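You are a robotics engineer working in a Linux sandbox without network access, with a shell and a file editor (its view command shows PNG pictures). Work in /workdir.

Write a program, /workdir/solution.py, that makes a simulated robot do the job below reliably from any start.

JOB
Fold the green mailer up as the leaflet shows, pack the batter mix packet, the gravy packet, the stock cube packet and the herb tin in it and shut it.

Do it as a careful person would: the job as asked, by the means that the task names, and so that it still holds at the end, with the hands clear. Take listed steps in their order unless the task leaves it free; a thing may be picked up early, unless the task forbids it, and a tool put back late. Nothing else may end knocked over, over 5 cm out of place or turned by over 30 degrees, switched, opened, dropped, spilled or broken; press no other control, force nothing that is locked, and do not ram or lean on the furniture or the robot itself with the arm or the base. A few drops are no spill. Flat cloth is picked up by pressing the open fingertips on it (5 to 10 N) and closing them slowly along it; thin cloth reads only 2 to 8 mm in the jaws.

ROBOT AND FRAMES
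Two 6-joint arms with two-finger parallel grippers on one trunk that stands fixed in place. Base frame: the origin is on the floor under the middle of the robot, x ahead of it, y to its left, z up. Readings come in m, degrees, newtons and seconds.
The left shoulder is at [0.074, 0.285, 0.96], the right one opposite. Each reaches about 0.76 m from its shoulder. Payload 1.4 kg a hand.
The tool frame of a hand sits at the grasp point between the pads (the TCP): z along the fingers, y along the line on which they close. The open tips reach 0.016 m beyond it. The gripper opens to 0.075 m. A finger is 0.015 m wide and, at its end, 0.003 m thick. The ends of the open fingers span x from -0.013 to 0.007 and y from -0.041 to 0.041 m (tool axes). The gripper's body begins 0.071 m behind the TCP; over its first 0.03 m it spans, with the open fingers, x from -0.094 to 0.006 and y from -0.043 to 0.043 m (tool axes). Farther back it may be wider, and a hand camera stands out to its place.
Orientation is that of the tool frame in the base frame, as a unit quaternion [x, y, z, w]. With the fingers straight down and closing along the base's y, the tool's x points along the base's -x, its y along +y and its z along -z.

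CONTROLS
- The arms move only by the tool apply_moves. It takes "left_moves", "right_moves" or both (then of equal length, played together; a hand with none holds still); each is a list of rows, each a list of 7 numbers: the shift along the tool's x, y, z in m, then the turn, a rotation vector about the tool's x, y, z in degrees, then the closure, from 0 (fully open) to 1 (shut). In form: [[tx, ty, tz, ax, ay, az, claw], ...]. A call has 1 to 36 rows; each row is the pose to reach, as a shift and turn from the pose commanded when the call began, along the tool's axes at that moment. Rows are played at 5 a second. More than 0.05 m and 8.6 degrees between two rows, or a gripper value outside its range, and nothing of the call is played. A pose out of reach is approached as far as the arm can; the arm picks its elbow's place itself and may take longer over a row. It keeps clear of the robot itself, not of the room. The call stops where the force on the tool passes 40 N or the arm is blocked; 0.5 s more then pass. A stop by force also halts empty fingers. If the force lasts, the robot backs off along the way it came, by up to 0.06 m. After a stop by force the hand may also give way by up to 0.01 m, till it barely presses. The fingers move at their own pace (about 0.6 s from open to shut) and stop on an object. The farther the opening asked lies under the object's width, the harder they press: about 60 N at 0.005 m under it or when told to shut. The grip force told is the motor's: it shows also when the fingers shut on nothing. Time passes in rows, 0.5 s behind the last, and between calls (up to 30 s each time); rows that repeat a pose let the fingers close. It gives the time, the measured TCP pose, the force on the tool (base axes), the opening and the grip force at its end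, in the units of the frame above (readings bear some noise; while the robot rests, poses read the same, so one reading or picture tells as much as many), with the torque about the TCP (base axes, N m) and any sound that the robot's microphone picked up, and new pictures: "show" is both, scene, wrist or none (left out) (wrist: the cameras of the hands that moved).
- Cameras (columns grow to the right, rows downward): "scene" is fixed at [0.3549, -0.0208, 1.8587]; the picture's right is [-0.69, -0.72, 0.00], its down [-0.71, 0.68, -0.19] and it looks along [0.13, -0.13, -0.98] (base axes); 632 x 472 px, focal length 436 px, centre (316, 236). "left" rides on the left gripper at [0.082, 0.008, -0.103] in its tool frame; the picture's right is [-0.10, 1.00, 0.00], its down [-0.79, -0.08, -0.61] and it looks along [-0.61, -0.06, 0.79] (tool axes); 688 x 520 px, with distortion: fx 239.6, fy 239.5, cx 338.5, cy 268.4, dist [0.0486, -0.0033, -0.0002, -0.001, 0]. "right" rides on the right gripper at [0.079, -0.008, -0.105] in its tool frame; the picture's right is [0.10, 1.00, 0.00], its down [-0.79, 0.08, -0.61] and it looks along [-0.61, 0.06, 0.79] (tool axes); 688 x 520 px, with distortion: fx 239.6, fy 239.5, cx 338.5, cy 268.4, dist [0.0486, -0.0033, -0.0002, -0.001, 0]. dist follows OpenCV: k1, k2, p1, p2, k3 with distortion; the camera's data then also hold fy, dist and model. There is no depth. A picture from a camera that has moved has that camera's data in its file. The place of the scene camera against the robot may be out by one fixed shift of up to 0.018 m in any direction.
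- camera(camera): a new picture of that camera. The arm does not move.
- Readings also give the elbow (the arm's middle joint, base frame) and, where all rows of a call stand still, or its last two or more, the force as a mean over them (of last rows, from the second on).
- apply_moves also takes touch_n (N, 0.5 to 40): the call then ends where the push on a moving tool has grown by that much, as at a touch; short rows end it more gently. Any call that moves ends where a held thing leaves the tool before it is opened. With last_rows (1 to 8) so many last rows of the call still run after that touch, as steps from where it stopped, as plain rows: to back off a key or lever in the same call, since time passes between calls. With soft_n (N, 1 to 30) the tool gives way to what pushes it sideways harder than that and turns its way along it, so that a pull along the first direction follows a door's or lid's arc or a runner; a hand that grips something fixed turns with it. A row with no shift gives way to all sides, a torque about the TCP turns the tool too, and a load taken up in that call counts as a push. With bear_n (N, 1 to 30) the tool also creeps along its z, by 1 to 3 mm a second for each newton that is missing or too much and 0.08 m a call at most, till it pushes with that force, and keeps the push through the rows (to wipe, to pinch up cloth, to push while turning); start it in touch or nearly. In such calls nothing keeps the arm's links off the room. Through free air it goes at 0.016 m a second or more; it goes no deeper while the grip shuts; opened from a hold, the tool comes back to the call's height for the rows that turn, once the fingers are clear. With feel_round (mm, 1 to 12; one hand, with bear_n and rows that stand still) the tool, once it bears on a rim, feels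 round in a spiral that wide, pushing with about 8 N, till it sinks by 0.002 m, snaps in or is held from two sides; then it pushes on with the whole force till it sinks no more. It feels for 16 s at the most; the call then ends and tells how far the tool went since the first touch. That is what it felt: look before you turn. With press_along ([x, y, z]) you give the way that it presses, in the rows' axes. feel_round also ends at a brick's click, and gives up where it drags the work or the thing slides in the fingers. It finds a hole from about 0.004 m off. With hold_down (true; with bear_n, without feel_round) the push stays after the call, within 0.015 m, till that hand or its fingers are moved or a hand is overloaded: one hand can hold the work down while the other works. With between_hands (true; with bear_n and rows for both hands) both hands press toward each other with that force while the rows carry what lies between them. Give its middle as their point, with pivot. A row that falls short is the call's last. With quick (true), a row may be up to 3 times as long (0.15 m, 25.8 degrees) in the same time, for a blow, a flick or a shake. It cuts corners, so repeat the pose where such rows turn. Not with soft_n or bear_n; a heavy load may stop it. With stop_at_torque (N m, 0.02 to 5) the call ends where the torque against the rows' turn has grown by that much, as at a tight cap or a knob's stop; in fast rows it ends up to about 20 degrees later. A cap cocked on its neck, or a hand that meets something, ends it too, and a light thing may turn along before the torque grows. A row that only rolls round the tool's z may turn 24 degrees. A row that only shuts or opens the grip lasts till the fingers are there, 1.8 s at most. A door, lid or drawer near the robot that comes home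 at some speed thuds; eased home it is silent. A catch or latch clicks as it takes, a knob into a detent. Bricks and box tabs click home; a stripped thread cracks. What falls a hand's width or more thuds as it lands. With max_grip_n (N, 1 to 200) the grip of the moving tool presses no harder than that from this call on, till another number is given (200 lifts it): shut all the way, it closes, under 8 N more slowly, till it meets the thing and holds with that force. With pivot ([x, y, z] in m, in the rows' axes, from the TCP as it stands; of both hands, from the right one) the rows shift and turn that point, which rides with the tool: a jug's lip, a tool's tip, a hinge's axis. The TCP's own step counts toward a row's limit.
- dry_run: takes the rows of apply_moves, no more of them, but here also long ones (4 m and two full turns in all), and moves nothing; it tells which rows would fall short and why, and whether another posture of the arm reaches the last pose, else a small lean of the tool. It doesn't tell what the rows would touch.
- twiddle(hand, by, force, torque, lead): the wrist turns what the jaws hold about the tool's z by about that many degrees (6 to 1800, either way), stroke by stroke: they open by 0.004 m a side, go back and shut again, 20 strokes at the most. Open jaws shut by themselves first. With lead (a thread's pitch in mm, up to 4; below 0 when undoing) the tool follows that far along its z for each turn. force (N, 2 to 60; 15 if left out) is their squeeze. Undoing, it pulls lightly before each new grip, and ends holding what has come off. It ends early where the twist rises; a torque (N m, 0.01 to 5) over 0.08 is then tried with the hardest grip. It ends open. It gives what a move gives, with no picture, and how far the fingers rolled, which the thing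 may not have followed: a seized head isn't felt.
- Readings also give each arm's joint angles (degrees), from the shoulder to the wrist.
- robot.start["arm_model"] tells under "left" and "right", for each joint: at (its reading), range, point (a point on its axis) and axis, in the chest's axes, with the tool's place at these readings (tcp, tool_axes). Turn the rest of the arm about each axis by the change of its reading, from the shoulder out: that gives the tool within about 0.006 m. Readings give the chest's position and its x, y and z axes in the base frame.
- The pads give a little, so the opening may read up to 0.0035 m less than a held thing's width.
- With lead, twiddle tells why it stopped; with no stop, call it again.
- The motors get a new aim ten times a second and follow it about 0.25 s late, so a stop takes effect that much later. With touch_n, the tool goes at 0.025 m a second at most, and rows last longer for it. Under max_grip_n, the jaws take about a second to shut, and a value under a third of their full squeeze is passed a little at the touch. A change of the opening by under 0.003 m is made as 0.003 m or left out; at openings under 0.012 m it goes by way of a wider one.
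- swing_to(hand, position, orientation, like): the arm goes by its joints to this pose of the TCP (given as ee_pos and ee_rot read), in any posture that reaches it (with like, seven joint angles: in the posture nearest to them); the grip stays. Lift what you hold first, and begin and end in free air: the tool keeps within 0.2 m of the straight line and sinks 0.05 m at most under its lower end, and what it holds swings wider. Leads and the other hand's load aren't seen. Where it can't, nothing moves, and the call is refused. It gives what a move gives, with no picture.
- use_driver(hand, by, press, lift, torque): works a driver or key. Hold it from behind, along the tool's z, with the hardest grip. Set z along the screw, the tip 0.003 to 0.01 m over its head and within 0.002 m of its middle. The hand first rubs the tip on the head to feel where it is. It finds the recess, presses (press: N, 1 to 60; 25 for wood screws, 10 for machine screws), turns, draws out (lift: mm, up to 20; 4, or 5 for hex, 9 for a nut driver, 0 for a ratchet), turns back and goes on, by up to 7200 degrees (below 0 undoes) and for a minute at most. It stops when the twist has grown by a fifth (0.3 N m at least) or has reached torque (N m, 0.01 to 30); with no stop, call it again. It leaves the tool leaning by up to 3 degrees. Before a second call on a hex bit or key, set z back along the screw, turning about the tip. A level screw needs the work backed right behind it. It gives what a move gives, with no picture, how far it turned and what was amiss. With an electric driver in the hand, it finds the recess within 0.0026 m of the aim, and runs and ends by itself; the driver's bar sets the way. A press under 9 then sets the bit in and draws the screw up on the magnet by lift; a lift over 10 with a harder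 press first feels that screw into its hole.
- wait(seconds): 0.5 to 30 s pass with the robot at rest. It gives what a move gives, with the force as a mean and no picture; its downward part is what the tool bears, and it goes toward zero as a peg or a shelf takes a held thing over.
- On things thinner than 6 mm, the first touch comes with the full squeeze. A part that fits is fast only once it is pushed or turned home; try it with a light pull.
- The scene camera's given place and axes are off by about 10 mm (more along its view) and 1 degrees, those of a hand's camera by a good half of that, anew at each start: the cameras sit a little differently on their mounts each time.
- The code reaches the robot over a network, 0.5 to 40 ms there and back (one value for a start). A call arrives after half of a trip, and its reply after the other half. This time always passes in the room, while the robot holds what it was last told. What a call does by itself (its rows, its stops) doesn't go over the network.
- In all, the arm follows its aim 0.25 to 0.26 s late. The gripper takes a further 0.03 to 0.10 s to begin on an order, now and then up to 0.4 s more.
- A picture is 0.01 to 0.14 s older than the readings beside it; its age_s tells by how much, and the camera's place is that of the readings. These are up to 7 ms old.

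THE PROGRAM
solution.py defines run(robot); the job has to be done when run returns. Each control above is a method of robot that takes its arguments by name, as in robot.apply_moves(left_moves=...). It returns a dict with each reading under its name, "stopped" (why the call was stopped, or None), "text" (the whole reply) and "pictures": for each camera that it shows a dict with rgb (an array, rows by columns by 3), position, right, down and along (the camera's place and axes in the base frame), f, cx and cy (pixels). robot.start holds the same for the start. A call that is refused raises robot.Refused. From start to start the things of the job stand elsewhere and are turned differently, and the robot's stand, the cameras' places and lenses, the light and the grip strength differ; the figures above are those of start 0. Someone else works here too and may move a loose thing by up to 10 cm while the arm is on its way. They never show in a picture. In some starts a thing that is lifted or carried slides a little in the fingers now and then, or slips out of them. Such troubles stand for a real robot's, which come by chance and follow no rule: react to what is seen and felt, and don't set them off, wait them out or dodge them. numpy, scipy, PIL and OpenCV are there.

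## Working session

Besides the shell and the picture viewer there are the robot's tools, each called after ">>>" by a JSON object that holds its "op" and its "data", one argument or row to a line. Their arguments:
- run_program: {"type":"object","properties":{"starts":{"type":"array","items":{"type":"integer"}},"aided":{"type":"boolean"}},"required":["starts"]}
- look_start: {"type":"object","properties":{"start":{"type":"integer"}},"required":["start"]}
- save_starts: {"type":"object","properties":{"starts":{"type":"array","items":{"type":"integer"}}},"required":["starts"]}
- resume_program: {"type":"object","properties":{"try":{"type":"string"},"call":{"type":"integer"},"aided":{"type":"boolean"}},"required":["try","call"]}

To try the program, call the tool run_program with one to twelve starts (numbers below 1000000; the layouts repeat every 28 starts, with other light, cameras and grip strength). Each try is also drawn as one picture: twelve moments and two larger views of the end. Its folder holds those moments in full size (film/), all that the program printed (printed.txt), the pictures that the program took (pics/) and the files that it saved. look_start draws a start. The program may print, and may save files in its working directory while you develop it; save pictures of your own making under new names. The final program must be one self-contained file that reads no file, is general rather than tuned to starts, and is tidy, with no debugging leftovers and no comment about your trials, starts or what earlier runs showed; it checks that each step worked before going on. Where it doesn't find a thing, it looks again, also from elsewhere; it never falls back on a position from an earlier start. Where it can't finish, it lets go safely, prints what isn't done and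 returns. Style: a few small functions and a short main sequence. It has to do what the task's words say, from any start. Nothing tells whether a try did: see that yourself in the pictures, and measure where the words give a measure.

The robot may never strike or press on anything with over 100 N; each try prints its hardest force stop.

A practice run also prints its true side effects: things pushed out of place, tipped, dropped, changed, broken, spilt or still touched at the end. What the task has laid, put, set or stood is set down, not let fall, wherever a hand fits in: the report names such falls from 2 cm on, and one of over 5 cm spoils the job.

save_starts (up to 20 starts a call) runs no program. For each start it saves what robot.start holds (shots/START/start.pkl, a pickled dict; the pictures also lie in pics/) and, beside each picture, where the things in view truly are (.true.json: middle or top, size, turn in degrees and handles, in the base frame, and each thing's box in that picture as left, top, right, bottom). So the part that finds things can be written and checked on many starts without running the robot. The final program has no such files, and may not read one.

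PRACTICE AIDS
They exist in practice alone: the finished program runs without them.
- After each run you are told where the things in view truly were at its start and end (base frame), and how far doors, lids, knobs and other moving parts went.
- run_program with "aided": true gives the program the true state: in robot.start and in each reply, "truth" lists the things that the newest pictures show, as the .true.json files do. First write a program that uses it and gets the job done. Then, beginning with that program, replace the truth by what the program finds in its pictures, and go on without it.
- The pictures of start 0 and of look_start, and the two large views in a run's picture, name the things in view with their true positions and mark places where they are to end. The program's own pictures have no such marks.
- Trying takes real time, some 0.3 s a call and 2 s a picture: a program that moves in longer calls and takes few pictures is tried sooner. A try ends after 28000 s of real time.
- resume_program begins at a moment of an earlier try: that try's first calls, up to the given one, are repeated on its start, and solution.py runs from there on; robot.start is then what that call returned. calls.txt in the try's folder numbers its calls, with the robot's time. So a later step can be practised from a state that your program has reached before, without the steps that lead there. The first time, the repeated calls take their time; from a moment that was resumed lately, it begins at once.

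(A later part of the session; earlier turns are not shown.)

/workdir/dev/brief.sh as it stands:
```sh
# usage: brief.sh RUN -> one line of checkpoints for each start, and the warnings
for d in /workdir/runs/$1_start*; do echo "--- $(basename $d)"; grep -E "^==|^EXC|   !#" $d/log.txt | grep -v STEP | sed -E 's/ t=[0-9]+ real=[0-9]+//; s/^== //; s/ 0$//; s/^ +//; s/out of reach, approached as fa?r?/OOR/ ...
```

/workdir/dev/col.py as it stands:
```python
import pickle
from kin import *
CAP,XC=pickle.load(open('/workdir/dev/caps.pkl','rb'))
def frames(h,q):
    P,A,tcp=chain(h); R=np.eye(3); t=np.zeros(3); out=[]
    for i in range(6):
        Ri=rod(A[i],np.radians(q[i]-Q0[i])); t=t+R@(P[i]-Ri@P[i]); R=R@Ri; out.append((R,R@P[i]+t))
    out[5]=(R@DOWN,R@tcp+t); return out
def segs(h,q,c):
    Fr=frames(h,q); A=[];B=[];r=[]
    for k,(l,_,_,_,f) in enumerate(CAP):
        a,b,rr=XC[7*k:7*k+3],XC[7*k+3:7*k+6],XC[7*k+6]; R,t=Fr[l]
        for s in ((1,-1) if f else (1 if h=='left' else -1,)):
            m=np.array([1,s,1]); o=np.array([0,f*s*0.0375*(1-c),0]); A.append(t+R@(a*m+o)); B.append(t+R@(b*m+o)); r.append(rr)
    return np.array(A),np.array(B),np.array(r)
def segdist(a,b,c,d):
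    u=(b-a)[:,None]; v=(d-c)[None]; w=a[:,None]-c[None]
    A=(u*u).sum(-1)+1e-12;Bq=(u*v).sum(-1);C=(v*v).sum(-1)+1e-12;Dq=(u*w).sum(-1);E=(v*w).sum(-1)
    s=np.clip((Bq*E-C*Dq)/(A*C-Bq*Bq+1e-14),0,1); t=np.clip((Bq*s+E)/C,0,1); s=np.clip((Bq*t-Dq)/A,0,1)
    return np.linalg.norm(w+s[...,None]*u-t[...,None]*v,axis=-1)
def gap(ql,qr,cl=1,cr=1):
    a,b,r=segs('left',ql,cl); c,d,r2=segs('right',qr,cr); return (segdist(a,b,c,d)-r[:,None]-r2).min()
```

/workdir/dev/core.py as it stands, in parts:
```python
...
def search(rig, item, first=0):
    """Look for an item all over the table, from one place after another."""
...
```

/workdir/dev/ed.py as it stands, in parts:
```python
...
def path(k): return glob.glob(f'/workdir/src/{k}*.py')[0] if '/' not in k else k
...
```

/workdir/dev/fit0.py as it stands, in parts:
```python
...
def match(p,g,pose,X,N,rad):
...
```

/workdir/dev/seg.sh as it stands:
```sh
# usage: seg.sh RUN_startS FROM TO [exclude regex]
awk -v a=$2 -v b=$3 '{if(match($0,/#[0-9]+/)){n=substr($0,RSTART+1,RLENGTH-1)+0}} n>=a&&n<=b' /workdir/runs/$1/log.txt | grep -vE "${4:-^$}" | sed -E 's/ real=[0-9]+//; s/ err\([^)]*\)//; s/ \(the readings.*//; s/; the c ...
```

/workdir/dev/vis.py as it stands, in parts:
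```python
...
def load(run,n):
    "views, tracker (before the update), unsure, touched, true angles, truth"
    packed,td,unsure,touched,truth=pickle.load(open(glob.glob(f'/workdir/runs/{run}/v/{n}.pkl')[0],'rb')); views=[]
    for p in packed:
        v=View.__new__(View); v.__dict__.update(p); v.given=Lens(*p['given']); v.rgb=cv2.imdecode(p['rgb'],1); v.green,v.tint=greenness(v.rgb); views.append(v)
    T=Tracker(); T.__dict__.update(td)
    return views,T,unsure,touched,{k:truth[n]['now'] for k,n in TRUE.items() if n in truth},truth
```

```bash
cd /workdir; bash dev/brief.sh 123 60; cat dev/wrap.py
```

```text
--- 123_start101
#15 slide_blank|#40 slide_blank 1|#65 raise_front|#65 lift_front_edge|#86 lift_front_edge 1|#99 lift_front_edge 2|!#106 GAP 1|#112 lift_front_edge 3|!#120 GAP 5|#125 lift_front_edge 4|!#132 stopped stopped in row 13 (left hand): the force on th|EXC Unfinished("lift front edge didn't work") [('run', 1957)|
--- 123_start109
#15 slide_blank|#40 slide_blank 1|#63 raise_front|#63 lift_front_edge|#108 raise_back|#108 lift_lid|#108 pinch_up_wing|#203 fold_flaps R|#254 fold_flaps L|#301 fold_side R|#301 crease_side R|#328 set_back R|!#363 heard click, click|#381 fold_side L|#381 flatten_wing L|#398 crease_side L|!#442 heard click, click|#468 pack_item gravy|#470 carry_mailer|#532 pack_item stock|#534 carry_mailer|#592 pack_item batte|#594 carry_mailer|#651 pack_item herb |#653 carry_mailer|#722 carry_mailer|#746 fold_flaps R|#777 fold_flaps L|#809 swing_lid_shut|#809 crease_tuck|#877 END|
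--- 123_start111
#15 slide_blank|#38 slide_blank 1|#59 raise_front|#59 lift_front_edge|!#74 L hand OOR row 12 (row 12: the arm would meet the other|!#74 R hand OOR row 12 (row 12: the arm would meet the other|!#77 L hand OOR row 5 (row 5: the arm would meet the other a|!#77 R hand OOR row 5 (row 5: the arm would meet the other a|!#80 L hand OOR row 5 (row 5: the arm would meet the other a|!#80 R hand OOR row 5 (row 5: the arm would meet the other a|!#80 GAP 7|!#83 stopped stopped in row 4 (left hand): the arm was block|!#83 L hand OOR row 4 (row 4: the arm would meet the other a|!#83 R hand OOR row 4 (row 4: the arm would meet the other a|!#83 GAP|!#84 GAP 6|!#85 GAP 6|#95 lift_front_edge 1|#116 lift_front_edge 2|#129 lift_front_edge 3|!#136 GAP -10|!#137 GAP 6|#142 lift_front_edge 4|!#149 stopped stopped in row 14 (left hand): the arm was blo|EXC Unfinished("lift front edge didn't work") [('run', 1957)|
--- 123_start59
#15 slide_blank|#38 raise_front|#38 lift_front_edge|#59 lift_front_edge 1|#96 raise_back|#96 lift_lid|#96 pinch_up_wing|#191 fold_flaps R|#242 fold_flaps L|!#263 GAP 6|!#264 GAP 6|#289 fold_side R|#289 crease_side R|#316 set_back R|!#351 heard click, click|#369 fold_side L|#369 flatten_wing L|#386 crease_side L|!#430 heard click, click|#457 pack_item gravy|#459 carry_mailer|#521 pack_item stock|#523 carry_mailer|#583 pack_item batte|#585 carry_mailer|#645 pack_item herb |#648 carry_mailer|#720 carry_mailer|#745 fold_flaps R|#777 fold_flaps L|#808 swing_lid_shut|#808 crease_tuck|#876 END|
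--- 123_start65
#15 slide_blank|#40 raise_front|#40 lift_front_edge|#85 raise_back|#85 lift_lid|#85 pinch_up_wing|#180 carry_mailer|#200 fold_flaps R|#250 fold_flaps L|#298 fold_side R|#298 crease_side R|#325 set_back R|!#360 heard click, click|#378 fold_side L|#378 flatten_wing L|#395 crease_side L|!#440 heard click, click|#468 pack_item gravy|#471 carry_mailer|#539 pack_item stock|#577 pack_item batte|#618 pack_item herb |#663 carry_mailer|#687 fold_flaps R|#718 fold_flaps L|#749 swing_lid_shut|#749 crease_tuck|!#806 stopped stopped in row 1 (left hand): the held thing L|#820 END|
--- 123_start66
#15 slide_blank|#36 raise_front|#36 lift_front_edge|#81 raise_back|#81 lift_lid|#81 pinch_up_wing|#175 fold_flaps R|#225 fold_flaps L|#281 fold_side R|#281 crease_side R|#308 set_back R|!#348 heard click, click|#362 carry_mailer|#381 fold_side L|#381 flatten_wing L|#398 crease_side L|!#442 heard click, click|#468 pack_item gravy|#470 carry_mailer|#506 pack_item gravy 1|#508 carry_mailer|#570 pack_item batte|!#590 stopped stopped in row 1 (right hand): the force on th|#612 pack_item batte 1|!#613 R hand OOR row 19 (row 19: the arm would meet the othe|!#613 GAP 4|!#614 R hand OOR row 1 (row 1: the arm would meet the other |!#614 GAP 4|!#615 R hand OOR row 1 (row 1: the arm would meet the other |!#615 GAP 4|!#616 R hand OOR row 1 (row 1: the arm would meet the other |!#616 GAP 4|!#617 GAP 4|!#618 L hand OOR row 1 (row 1: the arm would meet the other |!#618 GAP 4|!#619 L hand OOR row 1 (row 1: the arm would meet the other |!#619 GAP 4|!#620 L hand OOR row 1 (row 1: the arm would meet the other |!#620 GAP 4|!#621 L hand OOR row 1 (row 1: the arm would meet the other |!#621 GAP 4|EXC Stopped('OOR as the arm can: row 1 (row 1: the arm would|
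--- 123_start68
#15 slide_blank|#42 slide_blank 1|#63 raise_front|#63 lift_front_edge|#108 raise_back|#108 carry_mailer|#128 lift_lid|#128 pinch_up_wing|#223 fold_flaps R|#268 fold_flaps L|#316 fold_side R|#316 crease_side R|#344 set_back R|!#383 heard click, click|#399 fold_side L|#399 flatten_wing L|#416 crease_side L|!#460 heard click, click|#486 pack_item gravy|#488 carry_mailer|#547 pack_item stock|!#573 stopped stopped in row 1 (right hand): the force on th|#594 pack_item stock 1|#636 pack_item batte|#638 carry_mailer|#698 pack_item herb |#700 carry_mailer|!#731 the R forearm leant on something, up |!#732 the R forearm leant on something, up |!#733 the R forearm leant on something, up |!#734 stopped stopped in row 2 (right hand): the arm was blo|!#734 the R forearm leant on something, up |!#735 the R forearm leant on something, up |!#736 the R forearm leant on something, up |#743 pack_item herb  1|#745 carry_mailer|#792 carry_mailer|#863 carry_mailer|#885 fold_flaps R|#917 fold_flaps R 1|#949 fold_flaps R 2|#981 fold_flaps R 3|
--- 123_start72
#15 slide_blank|#44 slide_blank 1|#65 raise_front|#65 lift_front_edge|#110 raise_back|#110 lift_lid|#110 pinch_up_wing|#205 fold_flaps R|#255 fold_flaps L|#303 fold_side R|#303 crease_side R|#330 set_back R|!#365 heard click, click|#383 fold_side L|#383 flatten_wing L|#400 crease_side L|!#444 heard click, click|#471 pack_item gravy|#473 carry_mailer|#537 pack_item stock|#539 carry_mailer|#597 pack_item batte|#636 pack_item herb |#683 carry_mailer|#707 fold_flaps R|#739 fold_flaps L|#771 swing_lid_shut|#771 crease_tuck|#839 END|
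--- 123_start74
#15 slide_blank|#36 slide_blank 1|#57 slide_blank 2|#78 slide_blank 3|#99 slide_blank 4|EXC Unfinished("slide blank didn't work") [('run', 1957), ('|
--- 123_start85
#15 slide_blank|#40 slide_blank 1|#61 raise_front|#61 lift_front_edge|#106 raise_back|#106 lift_lid|#106 pinch_up_wing|#201 carry_mailer|#222 fold_flaps R|#267 fold_flaps L|#315 fold_side R|#315 crease_side R|#342 set_back R|!#378 heard click, click|#396 fold_side L|#396 flatten_wing L|#413 crease_side L|!#457 heard click, click|#483 pack_item gravy|#485 carry_mailer|#548 pack_item stock|#584 pack_item batte|#620 pack_item herb |#667 carry_mailer|#692 fold_flaps R|#724 fold_flaps L|#755 swing_lid_shut|#755 crease_tuck|!#812 stopped stopped in row 1 (left hand): the held thing L|#826 END|
--- 123_start86
#15 slide_blank|#40 raise_front|#40 lift_front_edge|#85 raise_back|#85 lift_lid|#85 pinch_up_wing|#180 carry_mailer|#200 fold_flaps R|#244 fold_flaps L|!#262 GAP 7|!#263 GAP 7|#288 fold_side R|#288 crease_side R|#315 set_back R|#328 set_back R 1|#340 set_back R 2|#353 set_back R 3|
--- 123_start88
#15 slide_blank|!#16 L hand OOR row 18 (row 18: the arm would meet the robot|!#18 L hand OOR row 1 (row 1: the arm would meet the robot's|!#20 L hand OOR row 1 (row 1: the arm would meet the robot's|!#22 L hand OOR row 1 (row 1: the arm would meet the robot's|!#24 L hand OOR row 28 (row 28: the arm would meet the robot|!#26 L hand OOR row 2 (row 2: the arm would meet the robot's|!#28 L hand OOR row 2 (row 2: the arm would meet the robot's|!#30 L hand OOR row 1 (row 1: the arm would meet the robot's|!#32 L hand OOR row 1 (row 1: the arm would meet the robot's|!#34 L hand OOR row 2 (row 2: the arm would meet the robot's|!#36 L hand OOR row 2 (row 2: the arm would meet the robot's|!#38 L hand OOR row 2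 (row 2: the arm would meet the robot's|#44 slide_blank 1|!#45 L hand OOR row 29 (row 29: the arm would meet the robot|!#47 L hand OOR row 2 (row 2: the arm would meet the robot's|!#49 L hand OOR row 1 (row 1: the arm would meet the robot's|!#51 L hand OOR row 1 (row 1: the arm would meet the robot's|!#53 L hand OOR row 24 (row 24: the arm would meet the robot|!#55 L hand OOR row 2 (row 2: the arm would meet the robot's|!#57 L hand OOR row 1 (row 1: the arm would meet the robot's|!#59 L hand OOR row 2 (row 2: the arm would meet the robot's|!#61 L hand OOR row 1 (row 1: the arm would meet the robot's|!#63 L hand OOR row 2 (row 2: the arm would meet the robot's|!#65 L hand OOR row 2 (row 2: the arm would meet the robot's|!#67 L hand OOR row 2 (row 2: the arm would meet the robot's|#73 slide_blank 2|!#74 L hand OOR row 29 (row 29: the arm would meet the robot|!#76 L hand OOR row 2 (row 2: the arm would meet the robot's|!#78 L hand OOR row 1 (row 1: the arm would meet the robot's|!#80 L hand OOR row 1 (row 1: the arm would meet the robot's|!#82 L hand OOR row 24 (row 24: the arm would meet the robot|!#84 L hand OOR row 2 (row 2: the arm would meet the robot's|!#86 L hand OOR row 1 (row 1: the arm would meet the robot's|!#88 L hand OOR row 2 (row 2: the arm would meet the robot's|!#90 L hand OOR row 1 (row 1: the arm would meet the robot's|!#92 L hand OOR row 1 (row 1: the arm would meet the robot's|!#94 L hand OOR row 1 (row 1: the arm would meet the robot's|!#96 L hand OOR row 2 (row 2: the arm would meet the robot's|#102 slide_blank 3|!#103 L hand OOR row 30 (row 30: the arm would meet the robo|!#105 L hand OOR row 1 (row 1: the arm would meet the robot'|!#107 L hand OOR row 1 (row 1: the arm would meet the robot'|!#109 L hand OOR row 1 (row 1: the arm would meet the robot'|!#111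 L hand OOR row 24 (row 24: the arm would meet the robo|!#113 L hand OOR row 1 (row 1: the arm would meet the robot'|!#115 L hand OOR row 1 (row 1: the arm would meet the robot'|!#117 L hand OOR row 2 (row 2: the arm would meet the robot'|!#119 L hand OOR row 1 (row 1: the arm would meet the robot'|!#121 L hand OOR row 1 (row 1: the arm would meet the robot'|!#123 L hand OOR row 1 (row 1: the arm would meet the robot'|!#125 L hand OOR row 2 (row 2: the arm would meet the robot'|#131 slide_blank 4|!#132 L hand OOR row 29 (row 29: the arm would meet the robo|!#134 L hand OOR row 2 (row 2: the arm would meet the robot'|!#136 L hand OOR row 1 (row 1: the arm would meet the robot'|!#138 L hand OOR row 1 (row 1: the arm would meet the robot'|!#140 L hand OOR row 24 (row 24: the arm would meet the robo|!#142 L hand OOR row 2 (row 2: the arm would meet the robot'|!#144 L hand OOR row 1 (row 1: the arm would meet the robot'|!#146 L hand OOR row 2 (row 2: the arm would meet the robot'|!#148 L hand OOR row 1 (row 1: the arm would meet the robot'|!#150 L hand OOR row 1 (row 1: the arm would meet the robot'|!#152 L hand OOR row 1 (row 1: the arm would meet the robot'|!#154 L hand OOR row 1 (row 1: the arm would meet the robot'|EXC Unfinished("slide blank didn't work") [('run', 1957), ('|
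"""appended to the core for development runs: logging, saved views, checkpoints"""
import sys,os,pickle,traceback,time
sys.path.insert(0,'/workdir/dev')
from col import gap as _armgap
_TRUE={'front':'front wall','back':'back wall','lid':'lid','tuck':'tuck flap'}; _AB={'front':'F','back':'B','lid':'Lid','tuck':'Tk'}
for _h in SIDE:
    for _n,_a,_t in(('front ear','Fe','front ear'),('back ear','Be','back ear'),('wing','W','lid wing'),('outer','O','outer wall'),('top','T','wall top'),('inner','I','inner wall')):
        _TRUE[f'{_h} {_n}']=f'{_h} {_t}'; _AB[f'{_h} {_n}']=_h[0].upper()+_a
class _D: n=0; truth={}; shown={}; now={}; m=None; dep=0; t0=time.time(); where={}
def _log(*a):
    with open('log.txt','a') as f: print(*a,file=f)
def _f(v): return ' '.join(str(int(round(x))) for x in v)
def _tag():
    fr=sys._getframe(2); names=[]
    while fr:
        n=fr.f_code.co_name
        if not n.startswith(('_','<')) and n not in('move','until','run','grip'): names.append(n)
        if n=='run': break
        fr=fr.f_back
    return '<'.join(names[:2] if names and names[0] in('withdraw','press_on','travel','approach') else names[:1])
class _Robot:
    def __init__(s,r): s.r=r; s.start=r.start; s.Refused=r.Refused; s.see(r.start)
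    def see(s,r):
        _D.now={t['name'].replace('green mailer ',''):t for t in r.get('truth',[])}; _D.truth.update(_D.now)
    def __getattr__(s,k):
        def call(**kw):
            r=getattr(s.r,k)(**kw); _D.n+=1; s.see(r)
            for a,b in r.items():
                if 'out of reach' in a or 'leant' in a or a=='heard' or (a=='stopped' and b): _log(f'   !#{_D.n}',a[:40],str(b)[:110])
            if r.get('stopped') and 'blocked' in r['stopped']: open('blocked.txt','a').write(r['text']+'\n')
            if 'left_ee_pos' in r:
                g=_armgap(read_joints(r,'left'),read_joints(r,'right'),1-r['left_finger_gap']/.075,1-r['right_finger_gap']/.075)
                if g<.008: _log(f'   !#{_D.n} GAP',round(g*1000))
            return r
        return call
def _changes():
    t=''; m=_D.now.get('green mailer')
    if m:
        v=vec(m['centre'][0]*1000,m['centre'][1]*1000,m['yaw'])
        if _D.m is None: _D.m=v
        d=v-_D.m
        if abs(d).max()>1.9 or m['tilt']>2: t+=f" M+({_f(rz(-v[2])@vec(d[0],d[1],0)+d[2]*UP)} t{m['tilt']})"; _D.m=v
    for k,n in _TRUE.items():
        if n in _D.now and abs(_D.now[n]['now']-_D.shown.get(k,0))>1.9: _D.shown[k]=_D.now[n]['now']; t+=f" {_AB[k]}={_D.shown[k]:.0f}"
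    for n,x in _D.now.items():
        if 'packet' in n or 'tin' in n or 'tray' in n:
            v=vec(*(1000*vec(*x['centre'])-TABLE*UP),x.get('yaw',0),x.get('tilt',0))
            if abs(v-_D.where.setdefault(n,v)).max()>3: _D.where[n]=v; t+=f' {n[:5]}({_f(v)})'
    return t
def _state(arm):
    a,b=arm.aim(),arm.aim_at(arm.reading())
    return f"{arm.hand[0]}({_f(b.place)}) e({_f(b.place-a.place)}) F({_f(vec(*arm.rig.reply[arm.hand+'_contact_force'])@arm.rig.axes())}) g{arm.opening():.0f}"
_move,_grip,_update,_until,_near,_play=Rig.move,Arm.grip,Tracker.update,until,nearest_joints,Rig.play
def _m(s,paths,**k):
    _D.miss=0; _D.tag=_tag()
    try: _move(s,paths,**k)
    finally:
        c=_changes()
        if c or _D.miss or not _D.tag.startswith(('travel','withdraw')) or any(np.linalg.norm(a.felt_place()-a.aim().place)>14 for a in paths):
            _log(f'#{_D.n} {_D.tag}',' '.join(_state(a) for a in paths)+c,f'IK!{_D.miss:.0f}' if _D.miss else '')
def _p(s,orders,grip=None):
    _play(s,orders,grip)
    if any(v in getattr(_D,'tag','') for v in VERBOSE): _log(f'     #{_D.n}',' '.join(_state(a) for a in s.arms.values() if a in orders[0] or a.is_pressing())+_changes())
def _g(s,*a,**k):
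    _D.tag=''; _grip(s,*a,**k)
    if not _tag().startswith('withdraw'): _log(f'#{_D.n} grip',_state(s)+_changes())
def _nj(hand,place,rot,point,errors):
    q=_near(hand,place,rot,point,errors); e=np.linalg.norm(turn_between(posture(hand,q+errors(q)).rot,rot))
    if e>1: _D.miss=max(getattr(_D,'miss',0),e)
    return q
def _u(T,views,unsure,touched):
    os.makedirs('v',exist_ok=True); t0=time.process_time()
    pack=lambda v:{**{k:(tuple(x) if k=='given' else x) for k,x in v.__dict__.items() if k not in('green','tint','rgb')},'rgb':cv2.imencode('.png',v.rgb)[1]}
    pickle.dump(([pack(v) for v in views],{k:x for k,x in T.__dict__.items()},list(unsure),touched,_D.truth),open(f'v/{_D.n}.pkl','wb'))
    res=[]; st=Tracker.settle
    def spy(*a): res.append(st(*a)); return res[-1]
    tip=lambda v:(lambda P:rz(-T.frame()[1])@(P.tcp+P.rot@FINGERTIP-T.frame()[0]))(posture(v.camera,v.joints[v.camera]+T.joint_errors(v.camera,v.joints[v.camera])))
    a=tip(views[-1]) if views[-1].camera!='scene' else 0
    Tracker.settle=spy
    try: ok=_update(T,views,unsure,touched)
    finally: Tracker.settle=st
    t=f"#{_D.n} LOOK {''.join(v.camera[0] for v in views)} {' '.join(f'{x:.2f}' for x in res)}"
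    if len(views)==1 and views[0].camera!='scene': t+=f' d({_f(tip(views[0])-a)})'
    else: t+=f" at({_f(T['place'])})"
    m=_D.truth.get('green mailer')
    if m: t+=f" err({_f(T['place']-vec(m['centre'][0]*1000,m['centre'][1]*1000,m['yaw']))})"
    for k,n in _TRUE.items():
        tr=_D.truth.get(n,{}).get('now')
        if k in unsure or (tr is not None and abs(T[k][0]-tr)>7 and len(views)>1 and _AB[k][1:] not in('T','I')): t+=f" {_AB[k]}~{T[k][0]:.0f}"+(f"/{tr:.0f}" if tr is not None else '')
    _log(t+_changes()); return ok
def _save(rig,name):
    os.makedirs('st',exist_ok=True)
    arms={h:{k:(tuple(x) if k in('told','post') else x) for k,x in a.__dict__.items() if k!='rig'} for h,a in rig.arms.items()}
    own={k:x for k,x in rig.__dict__.items() if k not in('robot','arms','left','right','tracker')}; own['set_in']={tuple(k):x for k,x in rig.set_in.items()}; own['reply']={k:x for k,x in rig.reply.items() if k!='pictures'}
    pickle.dump((own,arms,rig.tracker.__dict__,_D.step,_D.n,_D.truth),open(f'st/{_D.n}.pkl','wb'))
    _log(f'== #{_D.n} {name} t={rig.reply["clock"]:.0f} real={time.time()-_D.t0:.0f}')
class _Halt(BaseException): pass
def until(rig,done,action,*args):
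    def _act(*a):
        name=' '.join([action.__name__]+[x if isinstance(x,str) else x.hand if isinstance(x,Arm) else x.name[:5] for x in args if isinstance(x,(str,Arm,Item))]+[str(a[-1])])
        _save(rig,name)
        if STOP and re.search(STOP,name): raise _Halt
        action(*a)
    _act.__name__=action.__name__; _until(rig,done,_act,*args)
Rig.move,Arm.grip,Tracker.update,nearest_joints,Rig.play=_m,_g,_u,_nj,_p
def _load(rig,path):
    own,arms,T,first,_D.n,_D.truth=pickle.load(open(path,'rb')); rig.__dict__.update(own); rig.tracker.__dict__.update(T)
    for h,a in arms.items(): rig.arms[h].__dict__.update(a); rig.arms[h].told=Aim(*a['told']); rig.arms[h].post=Aim(*rig.arms[h].post)
    _D.shown={k:_D.truth[n]['now'] for k,n in _TRUE.items() if n in _D.truth}; return first
def run(robot):
    rig=Rig(_Robot(robot)); first=_load(rig,RESUME) if RESUME else 0
    try:
        for _D.step in range(first,len(STEPS)):
            if _D.step in SKIP: continue
            if _D.step>first: _save(rig,'STEP '+STEPS[_D.step][0])
            STEPS[_D.step][1](rig)
        _save(rig,'END')
    except _Halt: pass
    except Exception as e: _log('EXC',repr(e),[(x.name,x.lineno) for x in traceback.extract_tb(e.__traceback__) if not x.name.startswith(('_','until'))][-4:])
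    print(open('log.txt').read().strip().split('\n')[-1][:200])
_find,_fit,_packed=find,fit_top,is_packed
def is_packed(rig,item):
    r=_packed(rig,item); x,m=_D.truth.get(item.name),_D.truth.get('green mailer'); t=f'PACK #{_D.n} {item.name[:5]} {r}'
    if x and m: t+=f" true({_f(rz(-m['yaw'])@(vec(*x['centre'])-m['centre'])*1000)} y{(x['yaw']-m['yaw']+90)%180-90:.0f} t{x['tilt']})"
    if item in rig.set_in: _log(t)
    return r
def fit_top(*a): r=_fit(*a); _D.sc.append(r[0]); return r
def find(rig,view,item,plane,reach):
    _D.sc=[]; top=_find(rig,view,item,plane,reach)
    t=f'#{_D.n} FIND {view.camera[0]} {item.name[:5]} '+'/'.join(f'{x:.2f}' for x in _D.sc); x=_D.truth.get(item.name)
    if top:
        yaw=atan(top.rot[1,0],top.rot[0,0]); t+=f' at({_f(top.place)} {yaw:.0f})'
        if x: t+=f" err({_f(rig.to_base(top.place)[:2]-1000*vec(*x['centre'][:2]))} {(yaw+rig.tracker.frame()[1]-x['yaw']+90)%180-90:.0f})"
    os.makedirs('f',exist_ok=True); cv2.imwrite(f'f/{_D.n}_{item.name[:4]}.png',view.rgb[...,::-1])
    pickle.dump(({k:(tuple(x) if k=='given' else x) for k,x in view.__dict__.items() if k not in('green','tint','rgb')},tuple(rig.lens(view)),tuple(plane),reach),open(f'f/{_D.n}_{item.name[:4]}.pkl','wb'))
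    _log(t); return top
RESUME=STOP=None; VERBOSE=(); SKIP=()
def mark(*names):
    "checkpoints before these functions"
    for n in names:
        def _w(*a,_f0=globals()[n],_n=n):
            _save(a[0] if isinstance(a[0],Rig) else a[0].rig,'before '+_n)
            if STOP and re.search(STOP,'before '+_n): raise _Halt
            return _f0(*a)
        globals()[n]=_w
def snap(rig,name,cams=('scene','left','right')):
    "pictures for the developer alone"
    t={}
    for c in cams:
        im=rig.robot.camera(camera=c)['pictures'][c]['rgb']; t.update(_D.now); cv2.imwrite(f'snap_{name}_{c}.png',(im if c=='scene' else im[::-1,::-1])[...,::-1])
    _log('SNAP',name,' '.join(f"{_AB[k]}={t[n]['now']}" for k,n in _TRUE.items() if n in t))
def peek(rig,*names):
    "true angles for the developer alone"
    t={}
    for c in('scene','left','right'):
        if all(_TRUE[k] in t for k in names): break
        rig.robot.camera(camera=c); t.update(_D.now)
    _log('      PEEK',' '.join(f"{_AB[k]}={t[_TRUE[k]]['now']}" for k in names if _TRUE[k] in t))
```

```bash
cd /workdir; bash dev/seg.sh 123_start74 10 60; echo; bash dev/seg.sh 123_start101 10 135
```

```text
#10 LOOK slr 0.91 at(367 213 -84)
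#15 LOOK slr 0.95 at(367 214 -84)
== #15 STEP lay it within reach t=25
== #15 slide_blank 0 t=25
#20 LOOK slr 0.96 at(368 214 -84)
#21 touch_down l(-186 83 13) e(0 -1 -1) F(1 -1 1) g0 r(186 -85 13) e(0 -1 -1) F(0 -1 0) g0 
#24 touch_down l(-187 84 0) e(-1 0 0) F(0 1 4) g0 r(186 -85 1) e(0 -1 1) F(1 0 4) g0 
#25 slide_blank l(-173 74 2) e(-7 10 2) F(-4 4 3) g0 r(171 -69 2) e(5 -5 0) F(4 -3 1) g0 
#29 slide_blank l(-169 84 0) e(-7 -10 0) F(-6 -1 3) g0 r(168 -71 2) e(14 0 1) F(10 -3 4) g0 M+(0 5 -1 t0) 
#30 slide_blank l(-177 102 4) e(-4 -6 0) F(1 -2 1) g0 r(167 -80 3) e(3 3 -1) F(-1 1 0) g0 
#31 slide_blank l(-180 111 59) e(-4 0 -1) F(-1 -1 -1) g0 r(172 -83 58) e(5 4 -2) F(1 0 -1) g0 
#36 LOOK slr 0.97 at(371 214 -85)
== #36 slide_blank 1 t=52
#41 LOOK slr 0.96 at(370 214 -85)
#42 touch_down l(-186 83 13) e(0 -1 -1) F(1 0 0) g0 r(188 -86 13) e(2 -2 -1) F(1 0 1) g0 
#45 touch_down l(-186 83 1) e(0 -1 1) F(0 -1 4) g0 r(186 -85 3) e(0 -1 3) F(0 -1 4) g0 
#46 slide_blank l(-172 72 2) e(-6 8 2) F(-5 4 2) g0 r(167 -66 3) e(1 -2 0) F(5 -3 1) g0 M+(1 3 1 t0) 
#50 slide_blank l(-170 77 1) e(-5 -11 0) F(-6 -3 3) g0 r(164 -67 3) e(9 2 0) F(7 -1 4) g0 M+(1 2 -1 t0) 
#51 slide_blank l(-179 94 4) e(-4 -7 0) F(2 -3 0) g0 r(167 -69 4) e(2 14 0) F(-1 3 4) g0 
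#52 slide_blank l(-183 107 60) e(-4 2 0) F(-1 1 0) g0 r(170 -81 58) e(2 5 -2) F(1 0 0) g0 M+(5 -8 -2 t0) 
#57 LOOK slr 0.97 at(367 207 -86)
== #57 slide_blank 2 t=76

#10 LOOK slr 0.92 at(310 129 -76)
#15 LOOK slr 0.95 at(312 131 -77)
== #15 STEP lay it within reach t=24
== #15 slide_blank 0 t=24
#20 LOOK slr 0.89 at(309 129 -77)
#21 touch_down l(-186 80 13) e(0 -4 -1) F(0 0 1) g0 r(188 -85 13) e(2 -1 -1) F(1 0 1) g0 
#24 touch_down l(-186 84 1) e(0 0 1) F(-1 0 6) g0 r(187 -85 -3) e(1 -1 -3) F(0 -1 0) g0 
#25 slide_blank l(-167 64 2) e(-1 0 0) F(-1 3 1) g0 r(157 -52 -4) e(-9 12 -1) F(1 -2 0) g0 M+(6 -1 2 t0) 
#33 slide_blank l(-201 163 2) e(-2 -9 1) F(0 -4 2) g0 r(93 -26 -3) e(-3 2 0) F(2 -2 0) g0 M+(3 -3 1 t0) 
#34 slide_blank l(-208 178 5) e(0 -8 1) F(0 -2 1) g0 r(104 -40 0) e(0 3 -4) F(-2 2 -1) g0 
#35 slide_blank l(-209 193 60) e(1 3 0) F(0 -1 -1) g0 r(108 -45 57) e(1 1 -3) F(0 0 0) g0 
#40 LOOK slr 0.20 0.95 at(307 117 -74)
== #40 slide_blank 1 t=55
#45 LOOK slr 0.88 at(306 117 -74)
#46 touch_down l(-187 83 14) e(-1 -1 0) F(0 0 0) g0 r(188 -87 13) e(2 -3 -1) F(1 1 0) g0 
#49 touch_down l(-187 85 1) e(-1 1 1) F(-1 0 6) g0 r(186 -84 -2) e(0 0 -2) F(0 0 1) g0 
#50 slide_blank l(-173 72 1) e(-7 8 1) F(-3 3 2) g0 r(169 -64 -4) e(3 0 -2) F(2 -4 1) g0 M+(-2 2 1 t0) 
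#58 slide_blank l(-203 198 2) e(-2 10 1) F(-6 1 3) g0 r(85 -32 -2) e(2 -6 0) F(8 -5 0) g0 M+(-75 60 -17 t0) 
#59 slide_blank l(-212 201 2) e(-2 -2 -2) F(1 -2 0) g0 r(92 -40 0) e(1 1 -4) F(-2 0 0) g0 
#60 slide_blank l(-212 211 60) e(0 4 0) F(0 1 -2) g0 r(93 -43 58) e(-1 2 -2) F(0 0 0) g0 
#65 LOOK slr 0.97 at(366 193 -90)
== #65 STEP fold the front wall t=85
== #65 raise_front 0 t=85
== #65 lift_front_edge 0 t=85
#67 LOOK r 0.91 d(1 2 0)
#69 press_on<hold_floor r(23 33 11) e(1 0 -2) F(2 -2 1) g0 
#72 press_on<hold_floor r(22 34 3) e(0 1 0) F(1 -1 4) g0 
#73 press_on<hold_floor r(26 30 -6) e(4 -3 -9) F(1 0 20) g0 
#75 LOOK l 0.92 d(-1 1 0)
#76 touch_down l(-32 -144 13) e(-2 -4 -1) F(-1 0 2) g74 
#79 touch_down l(-31 -141 0) e(-1 -1 0) F(-1 -1 5) g74 
#80 lift_front_edge l(-34 -115 1) e(-4 13 1) F(-3 -16 0) g75 r(23 21 -5) e(3 -12 -8) F(2 12 22) g0 M+(0 10 -3 t0) 
#81 lift_front_edge l(-8 -27 69) e(22 75 18) F(0 -2 -1) g74 r(26 15 -6) e(5 -19 -9) F(2 5 20) g0 M+(0 -9 0 t0) 
#82 lift_front_edge l(-31 -143 36) e(-1 3 0) F(1 0 0) g74 r(27 19 -6) e(6 -15 -9) F(2 1 21) g0 
#83 lift_front_edge l(-27 -128 80) e(3 10 0) F(1 0 -1) g74 
#86 LOOK sl 0.97 at(368 192 -94) F~6/0
== #86 lift_front_edge 1 t=120
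#88 LOOK l 0.92 d(0 0 0)
#89 touch_down l(-32 -144 13) e(-2 -4 -1) F(0 -1 1) g75 
#92 touch_down l(-31 -141 1) e(-1 -1 1) F(0 -1 6) g75 
#93 lift_front_edge l(-35 -110 3) e(-5 18 2) F(-3 -16 0) g75 r(26 10 -6) e(7 -22 -9) F(3 11 22) g0 M+(-1 13 -5 t0) 
#94 lift_front_edge l(-10 -23 71) e(20 79 20) F(0 -1 1) g75 r(29 -3 -7) e(9 -35 -10) F(1 4 21) g0 M+(2 -12 -2 t0) 
#95 lift_front_edge l(-31 -143 36) e(-1 3 1) F(0 1 -2) g75 r(29 3 -5) e(9 -29 -8) F(1 -1 21) g0 
#96 lift_front_edge l(-27 -129 82) e(3 9 1) F(0 0 -1) g75 
#99 LOOK sl 0.99 at(369 191 -100) F~6/0
== #99 lift_front_edge 2 t=146
#101 LOOK l 0.88 d(0 0 0)
#102 touch_down l(-30 -143 13) e(0 -3 -1) F(0 1 1) g74 
#105 touch_down l(-30 -141 0) e(0 -1 0) F(0 1 10) g74 
   !#106 GAP 1
#106 lift_front_edge l(0 33 60) e(30 161 59) F(2 4 1) g74 r(29 -9 -6) e(14 -43 -9) F(3 11 24) g0 M+(1 9 -7 t0) 
#107 lift_front_edge l(-16 -17 76) e(14 85 25) F(0 -2 0) g74 r(31 -13 -7) e(16 -47 -10) F(1 4 20) g0 M+(1 -8 0 t0) 
#108 lift_front_edge l(-32 -145 36) e(-2 1 1) F(0 1 -1) g74 r(30 -5 -6) e(15 -39 -9) F(1 0 22) g0 
#109 lift_front_edge l(-29 -130 81) e(1 8 1) F(1 0 -1) g74 
#112 LOOK sl 0.99 at(368 189 -107) F~5/0
== #112 lift_front_edge 3 t=173
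#114 LOOK l 0.86 d(0 -1 0)
#115 touch_down l(-30 -144 13) e(0 -4 -1) F(0 0 1) g75 
#118 touch_down l(-30 -143 0) e(0 -3 0) F(2 -2 9) g75 
#119 lift_front_edge l(-36 -99 4) e(-6 29 3) F(-2 -17 0) g75 r(31 -8 -5) e(22 -43 -9) F(4 14 25) g0 M+(1 21 -8 t0) 
   !#120 GAP 5
#120 lift_front_edge l(-24 -14 77) e(6 88 26) F(1 -1 1) g75 r(31 -17 -5) e(22 -52 -8) F(3 2 22) g0 M+(3 -13 -1 t0) 
#121 lift_front_edge l(-34 -142 36) e(-4 4 0) F(0 0 -1) g75 r(31 -11 -6) e(22 -45 -9) F(2 -2 22) g0 
#122 lift_front_edge l(-32 -129 82) e(-2 9 2) F(0 0 0) g75 
#125 LOOK sl 0.99 at(375 182 -117) F~5/0
== #125 lift_front_edge 4 t=200
#127 LOOK l 0.89 d(0 -1 0)
#128 touch_down l(-29 -142 13) e(1 -2 -1) F(0 1 1) g74 
#131 touch_down l(-30 -142 1) e(0 -2 1) F(1 -2 9) g74 
   !#132 stopped stopped in row 13 (left hand): the force on the tool passed its limit at 42 N
#132 lift_front_edge l(-35 -67 14) e(0 0 0) F(0 -2 -2) g74 r(26 -19 2) e(0 0 0) F(3 1 4) g0 M+(1 9 -6 t0) 
#133 withdraw<let_go l(-32 -96 4) e(3 -30 -10) F(-1 0 1) g74 
#135 withdraw<let_go l(-32 -107 90) e(2 -16 -10) F(0 0 -1) g74 
```

```bash
cd /workdir; ls runs/123_start101 runs/123_start101/pics | head -60; cat dev/vis.py | head -50; cat dev/st.py dev/ed.py
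```

```text
runs/123_start101:
calls.txt
film
film.png
log.txt
pics
printed.txt
solution.py
st
v

runs/123_start101/pics:
000_left.json
000_left.png
000_right.json
000_right.png
000_scene.json
000_scene.png
004_scene.json
004_scene.png
005_left.json
005_left.png
006_right.json
006_right.png
010_scene.json
010_scene.png
011_left.json
011_left.png
012_right.json
012_right.png
016_scene.json
016_scene.png
017_left.json
017_left.png
018_right.json
018_right.png
022_scene.json
022_scene.png
023_left.json
023_left.png
024_right.json
024_right.png
046_scene.json
046_scene.png
047_left.json
047_left.png
048_right.json
048_right.png
052_scene.json
052_scene.png
053_left.json
053_left.png
054_right.json
054_right.png
076_scene.json
076_scene.png
077_left.json
077_left.png
078_right.json
078_right.png
import sys,pickle,json,time,glob,os; sys.path.insert(0,'/workdir/dev')
from core import *
from PIL import Image
np.set_printoptions(precision=2,suppress=True,linewidth=220)
TRUE={'front':'front wall','back':'back wall','lid':'lid','tuck':'tuck flap'}
for h in SIDE: TRUE.update({f'{h} front ear':f'{h} front ear',f'{h} back ear':f'{h} back ear',f'{h} wing':f'{h} lid wing',f'{h} outer':f'{h} outer wall',f'{h} top':f'{h} wall top',f'{h} inner':f'{h} inner wall'})
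AB={'front':'F','back':'B','lid':'Lid','tuck':'Tk'}
for h in SIDE: AB.update({f'{h} {n}':h[0].upper()+a for n,a in(('front ear','Fe'),('back ear','Be'),('wing','W'),('outer','O'),('top','T'),('inner','I'))})
def overlay(T,v):
    im=np.ascontiguousarray(v.rgb.copy()); lens=T.lens(v)[0]; E=v.edges(lens,T.shape(),T.balls(v)); st,S=v.edge_strength(lens,E,2)
    for u,o,s in zip(v.pixels(lens,E.points),E.open,S.max(axis=1,initial=0)):
        cv2.circle(im,(int(u[0]*16),int(u[1]*16)),18,((255,255,0) if o else (0,255,255)) if s>.035 else (255,0,255),-1,cv2.LINE_AA,4)
    return im if v.camera=='scene' else im[::-1,::-1]
def sheet(ims,name,cols=2,sc=1):
    ims=[cv2.resize(np.ascontiguousarray(i),None,fx=sc,fy=sc,interpolation=cv2.INTER_AREA) for i in ims]
    h,w=max(i.shape[0] for i in ims),max(i.shape[1] for i in ims); W=np.zeros((h*((len(ims)+cols-1)//cols),w*cols,3),np.uint8)
    for k,i in enumerate(ims): W[h*(k//cols):h*(k//cols)+i.shape[0],w*(k%cols):w*(k%cols)+i.shape[1]]=i
    Image.fromarray(W).save(f'/workdir/view/{name}.png')
def tip_in_box(T,h,q):
    P=posture(h,q+T.joint_errors(h,q)); o,yaw=T.frame(); return rz(-yaw)@(P.tcp+P.rot@FINGERTIP-o)
def load(run,n):
    "views, tracker (before the update), unsure, touched, true angles, truth"
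    packed,td,unsure,touched,truth=pickle.load(open(glob.glob(f'/workdir/runs/{run}/v/{n}.pkl')[0],'rb')); views=[]
    for p in packed:
        v=View.__new__(View); v.__dict__.update(p); v.given=Lens(*p['given']); v.rgb=cv2.imdecode(p['rgb'],1); v.green,v.tint=greenness(v.rgb); views.append(v)
    T=Tracker(); T.__dict__.update(td)
    return views,T,unsure,touched,{k:truth[n]['now'] for k,n in TRUE.items() if n in truth},truth
"""load a checkpoint offline: from st import *; rig=at('101_start9',427)"""
import sys,os,pickle,importlib.util,numpy as np
sp=importlib.util.spec_from_file_location('sol','/workdir/solution.py'); S=importlib.util.module_from_spec(sp); sp.loader.exec_module(S)
np.set_printoptions(precision=1,suppress=True,linewidth=150)
def at(run,n):
    p=f'/workdir/runs/{run}/st/{n}.pkl'
    class R: start=pickle.load(open(p,'rb'))[0]['reply']
    rig=S.Rig(R); S._load(rig,p); return rig
"""tiny edit helper: from ed import *; R('e_fold','old','new')"""
import glob
def path(k): return glob.glob(f'/workdir/src/{k}*.py')[0] if '/' not in k else k
def R(k,*pairs):
    p=path(k); s=open(p).read()
    for a,b in zip(pairs[::2],pairs[1::2]):
        if s.count(a)!=1: print('!! count',s.count(a),repr(a[:70]))
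        s=s.replace(a,b)
    open(p,'w').write(s)
def D(k,start,end,new):
    "replace from start up to (not including) end"
    p=path(k); s=open(p).read(); a=s.index(start); b=s.index(end,a+1) if end else len(s); open(p,'w').write(s[:a]+new+s[b:])
```

View /workdir/start0/pics/000_scene.png

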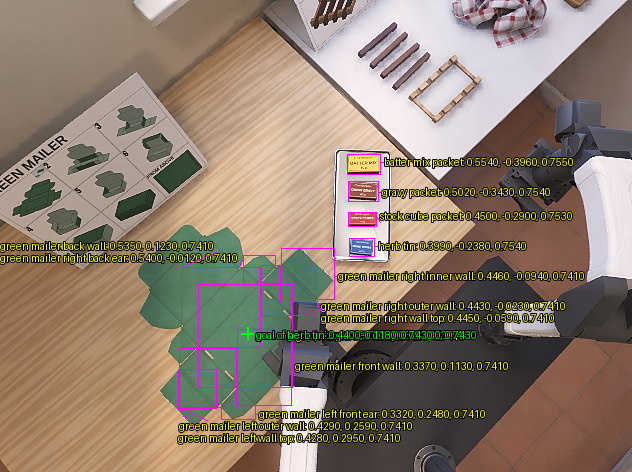

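```bash
cd /workdir; python3 - <<'E'
import glob,re,os
for d in sorted(glob.glob('runs/1[12][0-9]_start*')):
    p=d+'/log.txt'
    if not os.path.exists(p): continue
    L=open(p).read().split('\n'); out=[]
    for i,l in enumerate(L):
        if re.match(r'== #\d+ lift_front_edge',l):
            seg=[x for x in L[i+1:i+16]]
            s=[x for x in seg if re.match(r'#\d+ lift_front_edge',x)]
            td=[x for x in seg if 'touch_down' in x]
            lk=[x for x in seg if ' F~' in x]
            if len(s)>1 and lk:
                m=re.search(r'l\(([^)]*)\) e\([^)]*\) F\(([^)]*)\)',s[0]); m2=re.search(r'l\(([^)]*)\)',s[1]); M=re.search(r'M\+\(([^)]*) t',s[0]); t=re.search(r'l\(([^)]*)\) e\([^)]*\) F\(([^)]*)\)',td[-1])
                out.append(f"   td z{t.group(1).split()[2]} F{t.group(2).split()[2]} | {m.group(1)} F({m.group(2)}) M({M.group(1) if M else ''}) | {m2.group(1)} -> "+re.search(r'F~\S+',lk[0]).group(0))
    if out: print(d[5:]); print('\n'.join(out[:3]))
E
```

```text
110_start13
   td z-2 F1 | -29 -129 -4 F(0 -5 1) M() | -32 -121 4 -> F~36/38
110_start20
   td z4 F25 | -33 -140 5 F(1 -7 7) M() | -33 -123 11 -> F~15/18
   td z4 F23 | -33 -139 5 F(0 -5 5) M() | -29 -115 15 -> F~60/61
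110_start21
   td z-2 F0 | -30 -138 -4 F(1 -7 4) M() | -28 -136 -4 -> F~2/0
   td z-2 F1 | -30 -139 -4 F(0 -6 3) M() | -28 -136 -4 -> F~3/0
110_start7
   td z-1 F1 | -29 -131 -2 F(1 -6 1) M() | -34 -121 7 -> F~8/0
   td z-1 F2 | -30 -131 -1 F(2 -5 3) M() | -37 -117 8 -> F~7/0
112_start7
   td z12 F1 | -33 -120 -1 F(-2 -15 1) M(-1 6 -2) | -10 -28 69 -> F~9/8
   td z-1 F1 | -36 -114 1 F(-2 -15 2) M(-1 9 -3) | -26 -57 57 -> F~45/45
113_start13
   td z-1 F0 | -30 -123 -4 F(-3 -17 0) M(-2 3 -1) | -35 -92 48 -> F~22/25
113_start21
   td z-2 F2 | -25 -134 -4 F(2 -20 4) M(0 -7 0) | -35 -96 47 -> F~24/24
113_start35
   td z-2 F0 | -25 -129 -4 F(2 -20 3) M(-2 -3 0) | -36 -97 47 -> F~21/23
114_start13
   td z-2 F1 | -29 -123 -4 F(-2 -17 0) M() | -31 -86 48 -> F~28/30
114_start20
   td z4 F24 | -31 -123 6 F(-1 -15 1) M() | -5 -34 69 -> F~10/11
   td z4 F24 | -29 -120 6 F(0 -16 2) M() | -23 -66 57 -> F~44/46
114_start21
   td z-1 F0 | -26 -135 -4 F(1 -21 1) M(-1 -9 0) | -37 -98 48 -> F~25/25
114_start35
   td z-4 F0 | -24 -125 -6 F(1 -20 -1) M() | -35 -94 46 -> F~21/24
115_start0
   td z15 F1 | -31 -124 2 F(-1 -16 2) M() | -10 -33 68 -> F~5/0
   td z1 F8 | -35 -121 3 F(-3 -16 0) M(-1 4 -1) | -39 -100 48 -> F~16/18
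115_start13
   td z-1 F1 | -32 -120 -2 F(-2 -16 0) M(0 6 -2) | -34 -96 47 -> F~19/23
115_start20
   td z15 F1 | -31 -124 5 F(-1 -16 -1) M() | -8 -29 73 -> F~5/0
   td z3 F19 | -33 -118 6 F(-1 -17 0) M(0 5 -2) | -33 -104 51 -> F~16/18
   td z3 F19 | -28 -117 6 F(1 -17 6) M() | -10 -26 72 -> F~44/46
115_start7
   td z12 F1 | -35 -117 0 F(-3 -16 0) M(-2 10 -3) | -8 -29 69 -> F~9/8
   td z-1 F0 | -35 -116 0 F(-2 -16 2) M(-1 8 -3) | -17 -42 62 -> F~55/56
119_start12
   td z-1 F2 | -30 -119 -1 F(-1 -16 0) M(0 5 -2) | -32 -98 49 -> F~20/24
119_start13
   td z-2 F0 | -33 -119 -3 F(-3 -15 0) M(0 6 -3) | -35 -89 48 -> F~23/26
119_start3
   td z15 F1 | -32 -119 1 F(-2 -14 1) M(-1 5 -2) | -10 -32 65 -> F~0/0
   td z0 F6 | -35 -116 2 F(-2 -15 -1) M(0 8 -3) | -9 -29 69 -> F~9/10
   td z0 F6 | -29 -121 1 F(-2 -19 3) M() | -17 -49 59 -> F~57/56
119_start7
   td z-2 F1 | -27 -132 -3 F(1 -22 2) M(-2 -4 0) | -38 -94 48 -> F~23/24
122_start59
   td z1 F10 | -30 -124 2 F(-1 -18 0) M() | -7 -34 65 -> F~11/11
   td z1 F10 | -30 -121 2 F(-2 -18 2) M() | -21 -61 54 -> F~50/50
122_start63
   td z0 F1 | -26 -127 -2 F(1 -20 -2) M() | -36 -94 49 -> F~21/22
122_start65
   td z2 F10 | -32 -119 2 F(-1 -16 -1) M(-1 5 -2) | -33 -102 50 -> F~19/20
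122_start66
   td z-2 F1 | -30 -117 -2 F(-2 -18 1) M(-2 6 -3) | -33 -99 47 -> F~19/22
122_start68
   td z-1 F1 | -35 -114 -1 F(-3 -16 -1) M(0 10 -3) | -31 -66 54 -> F~35/37
122_start72
   td z14 F0 | -30 -126 0 F(1 -18 3) M() | -10 -24 70 -> F~9/10
   td z0 F2 | -31 -123 1 F(-1 -20 3) M() | -15 -22 72 -> F~42/43
122_start74
   td z13 F2 | -34 -124 3 F(-2 -18 2) M() | -9 -29 71 -> F~5/1
   td z1 F11 | -33 -123 3 F(-2 -19 0) M() | -40 -86 53 -> F~25/25
122_start76
   td z1 F10 | -31 -123 2 F(-3 -17 1) M() | -33 -107 48 -> F~18/20
123_start101
   td z13 F1 | -34 -115 1 F(-3 -16 0) M(0 10 -3) | -8 -27 69 -> F~6/0
   td z0 F10 | -35 -110 3 F(-3 -16 0) M(-1 13 -5) | -10 -23 71 -> F~6/0
   td z0 F9 | 0 33 60 F(2 4 1) M(1 9 -7) | -16 -17 76 -> F~5/0
123_start109
   td z-2 F0 | -25 -126 -4 F(1 -21 -1) M() | -35 -91 48 -> F~24/25
123_start111
   td z14 F0 | -36 -115 0 F(-3 -17 1) M(0 9 -3) | -14 -26 67 -> F~4/0
   td z-1 F0 | -38 -112 2 F(-2 -18 0) M(2 11 -4) | -17 -22 71 -> F~5/0
   td z-1 F0 | -10 63 82 F(0 2 1) M(2 6 -4) | -23 -19 72 -> F~5/0
123_start59
   td z13 F1 | -33 -121 2 F(-2 -16 0) M(-1 3 -1) | -8 -31 69 -> F~5/3
   td z1 F7 | -30 -123 2 F(-2 -19 2) M() | -31 -100 51 -> F~24/25
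123_start65
   td z2 F10 | -31 -120 3 F(-1 -15 0) M(0 4 -1) | -32 -96 51 -> F~24/25
123_start66
   td z-1 F1 | -30 -118 -2 F(-2 -17 -1) M(-2 6 -2) | -34 -101 47 -> F~19/22
123_start68
   td z-1 F0 | -35 -116 -1 F(-3 -16 1) M(-3 9 -3) | -30 -49 58 -> F~40/41
123_start72
   td z-1 F3 | -31 -126 0 F(0 -18 2) M() | -35 -101 48 -> F~19/20
123_start85
   td z-2 F0 | -29 -118 -3 F(-1 -17 1) M(-1 7 -2) | -29 -94 48 -> F~23/26
123_start86
   td z-1 F0 | -31 -124 0 F(-1 -18 3) M() | -34 -101 47 -> F~18/20
```

```bash
cd /workdir; ls shots | tr '\n' ' '; ls shots/4 shots/4/pics; python3 -c "
import json,glob
for s in range(28):
    f=glob.glob(f'shots/{s}/pics/*scene*.true.json') or glob.glob(f'shots/{s}/*scene*.true.json')
    if not f: print(s,'none'); continue
    t=json.load(open(f[0])); t=t if isinstance(t,list) else t.get('things',t)
    o={x['name']:x for x in t}
    m=o.get('green mailer'); tr=[x for n,x in o.items() if 'tray' in n]
    print(s,[round(v*1000) for v in m['centre'][:2]],m['yaw'],[( [round(v*1000) for v in x['centre'][:2]],x.get('yaw')) for x in tr], [[round(v*1000) for v in x['centre'][:2]] for n,x in o.items() if ('packet' in n or 'tin' in n) and 'goal' not in n])
"
```

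```text
0 1 10 11 12 13 14 15 16 17 18 19 2 20 21 22 23 24 25 26 27 3 4 5 6 7 8 9 shots/4:
pics
start.pkl

shots/4/pics:
000_left.json
000_left.png
000_left.true.json
000_right.json
000_right.png
000_right.true.json
000_scene.json
000_scene.png
000_scene.true.json
0 [436, 118] -87.0 [] [[554, -396], [502, -343], [450, -290], [399, -238]]
1 [416, 127] -109.0 [] [[386, -205], [459, -218], [532, -231], [605, -245]]
2 [401, 178] -127.0 [] [[578, -393], [548, -325], [519, -257], [490, -189]]
3 [414, 246] -85.0 [] [[499, -105], [448, -158], [397, -212], [347, -266]]
4 [298, 75] -42.0 [] [[422, -267], [471, -322], [520, -377], [570, -432]]
5 [449, 132] -125.0 [([453, -263], -21.0)] [[492, -162], [465, -231], [438, -300], [412, -369]]
6 [395, 168] -118.0 [([363, -265], 39.0)] [[295, -181], [341, -239], [388, -296], [434, -354]]
7 [451, 272] -142.0 [] [[659, -172], [585, -170], [511, -167], [437, -164]]
8 [302, 130] -79.0 [] [[465, -249], [522, -295], [580, -342], [637, -388]]
9 [304, 133] -74.0 [([327, -219], 98.0)] [[220, -234], [293, -224], [366, -213], [440, -202]]
10 [368, 188] -89.0 [] [[471, -130], [539, -101], [608, -73], [676, -45]]
11 [302, 125] -92.0 [] [[468, -428], [443, -359], [418, -289], [393, -219]]
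12 [460, 295] -121.0 [] [[398, -112], [468, -89], [539, -66], [609, -43]]
13 [454, 107] -37.0 [] [[509, -339], [583, -337], [657, -336], [731, -334]]
14 [293, 234] -116.0 [] [[460, -140], [471, -213], [481, -287], [491, -360]]
15 [352, 235] -93.0 [([339, -238], 51.0)] [[256, -169], [313, -216], [370, -263], [428, -310]]
16 [331, 180] -143.0 [] [[404, -259], [478, -258], [552, -256], [626, -255]]
17 [301, 131] -76.0 [] [[600, -206], [526, -206], [452, -206], [378, -206]]
18 [372, 208] -85.0 [] [[574, -131], [500, -132], [426, -133], [352, -133]]
19 [291, 134] -63.0 [([371, -243], 87.0)] [[263, -238], [337, -242], [411, -245], [485, -249]]
20 [340, 195] -93.0 [([236, -229], -5.0)] [[244, -121], [239, -195], [233, -269], [227, -343]]
21 [414, 92] -101.0 [([469, -331], -36.0)] [[533, -244], [489, -304], [445, -363], [401, -423]]
22 [424, 200] -27.0 [] [[523, -160], [540, -232], [558, -304], [575, -376]]
23 [483, 165] -150.0 [] [[577, -483], [572, -409], [568, -335], [563, -261]]
24 [407, 207] -109.0 [] [[427, -160], [443, -232], [460, -305], [477, -377]]
25 [461, 276] -84.0 [] [[385, -156], [457, -172], [529, -188], [602, -204]]
26 [388, 104] -56.0 [([441, -314], -76.0)] [[546, -287], [474, -305], [402, -323], [331, -342]]
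27 [372, 143] -79.0 [([287, -286], -20.0)] [[325, -185], [299, -254], [274, -324], [248, -393]]
```

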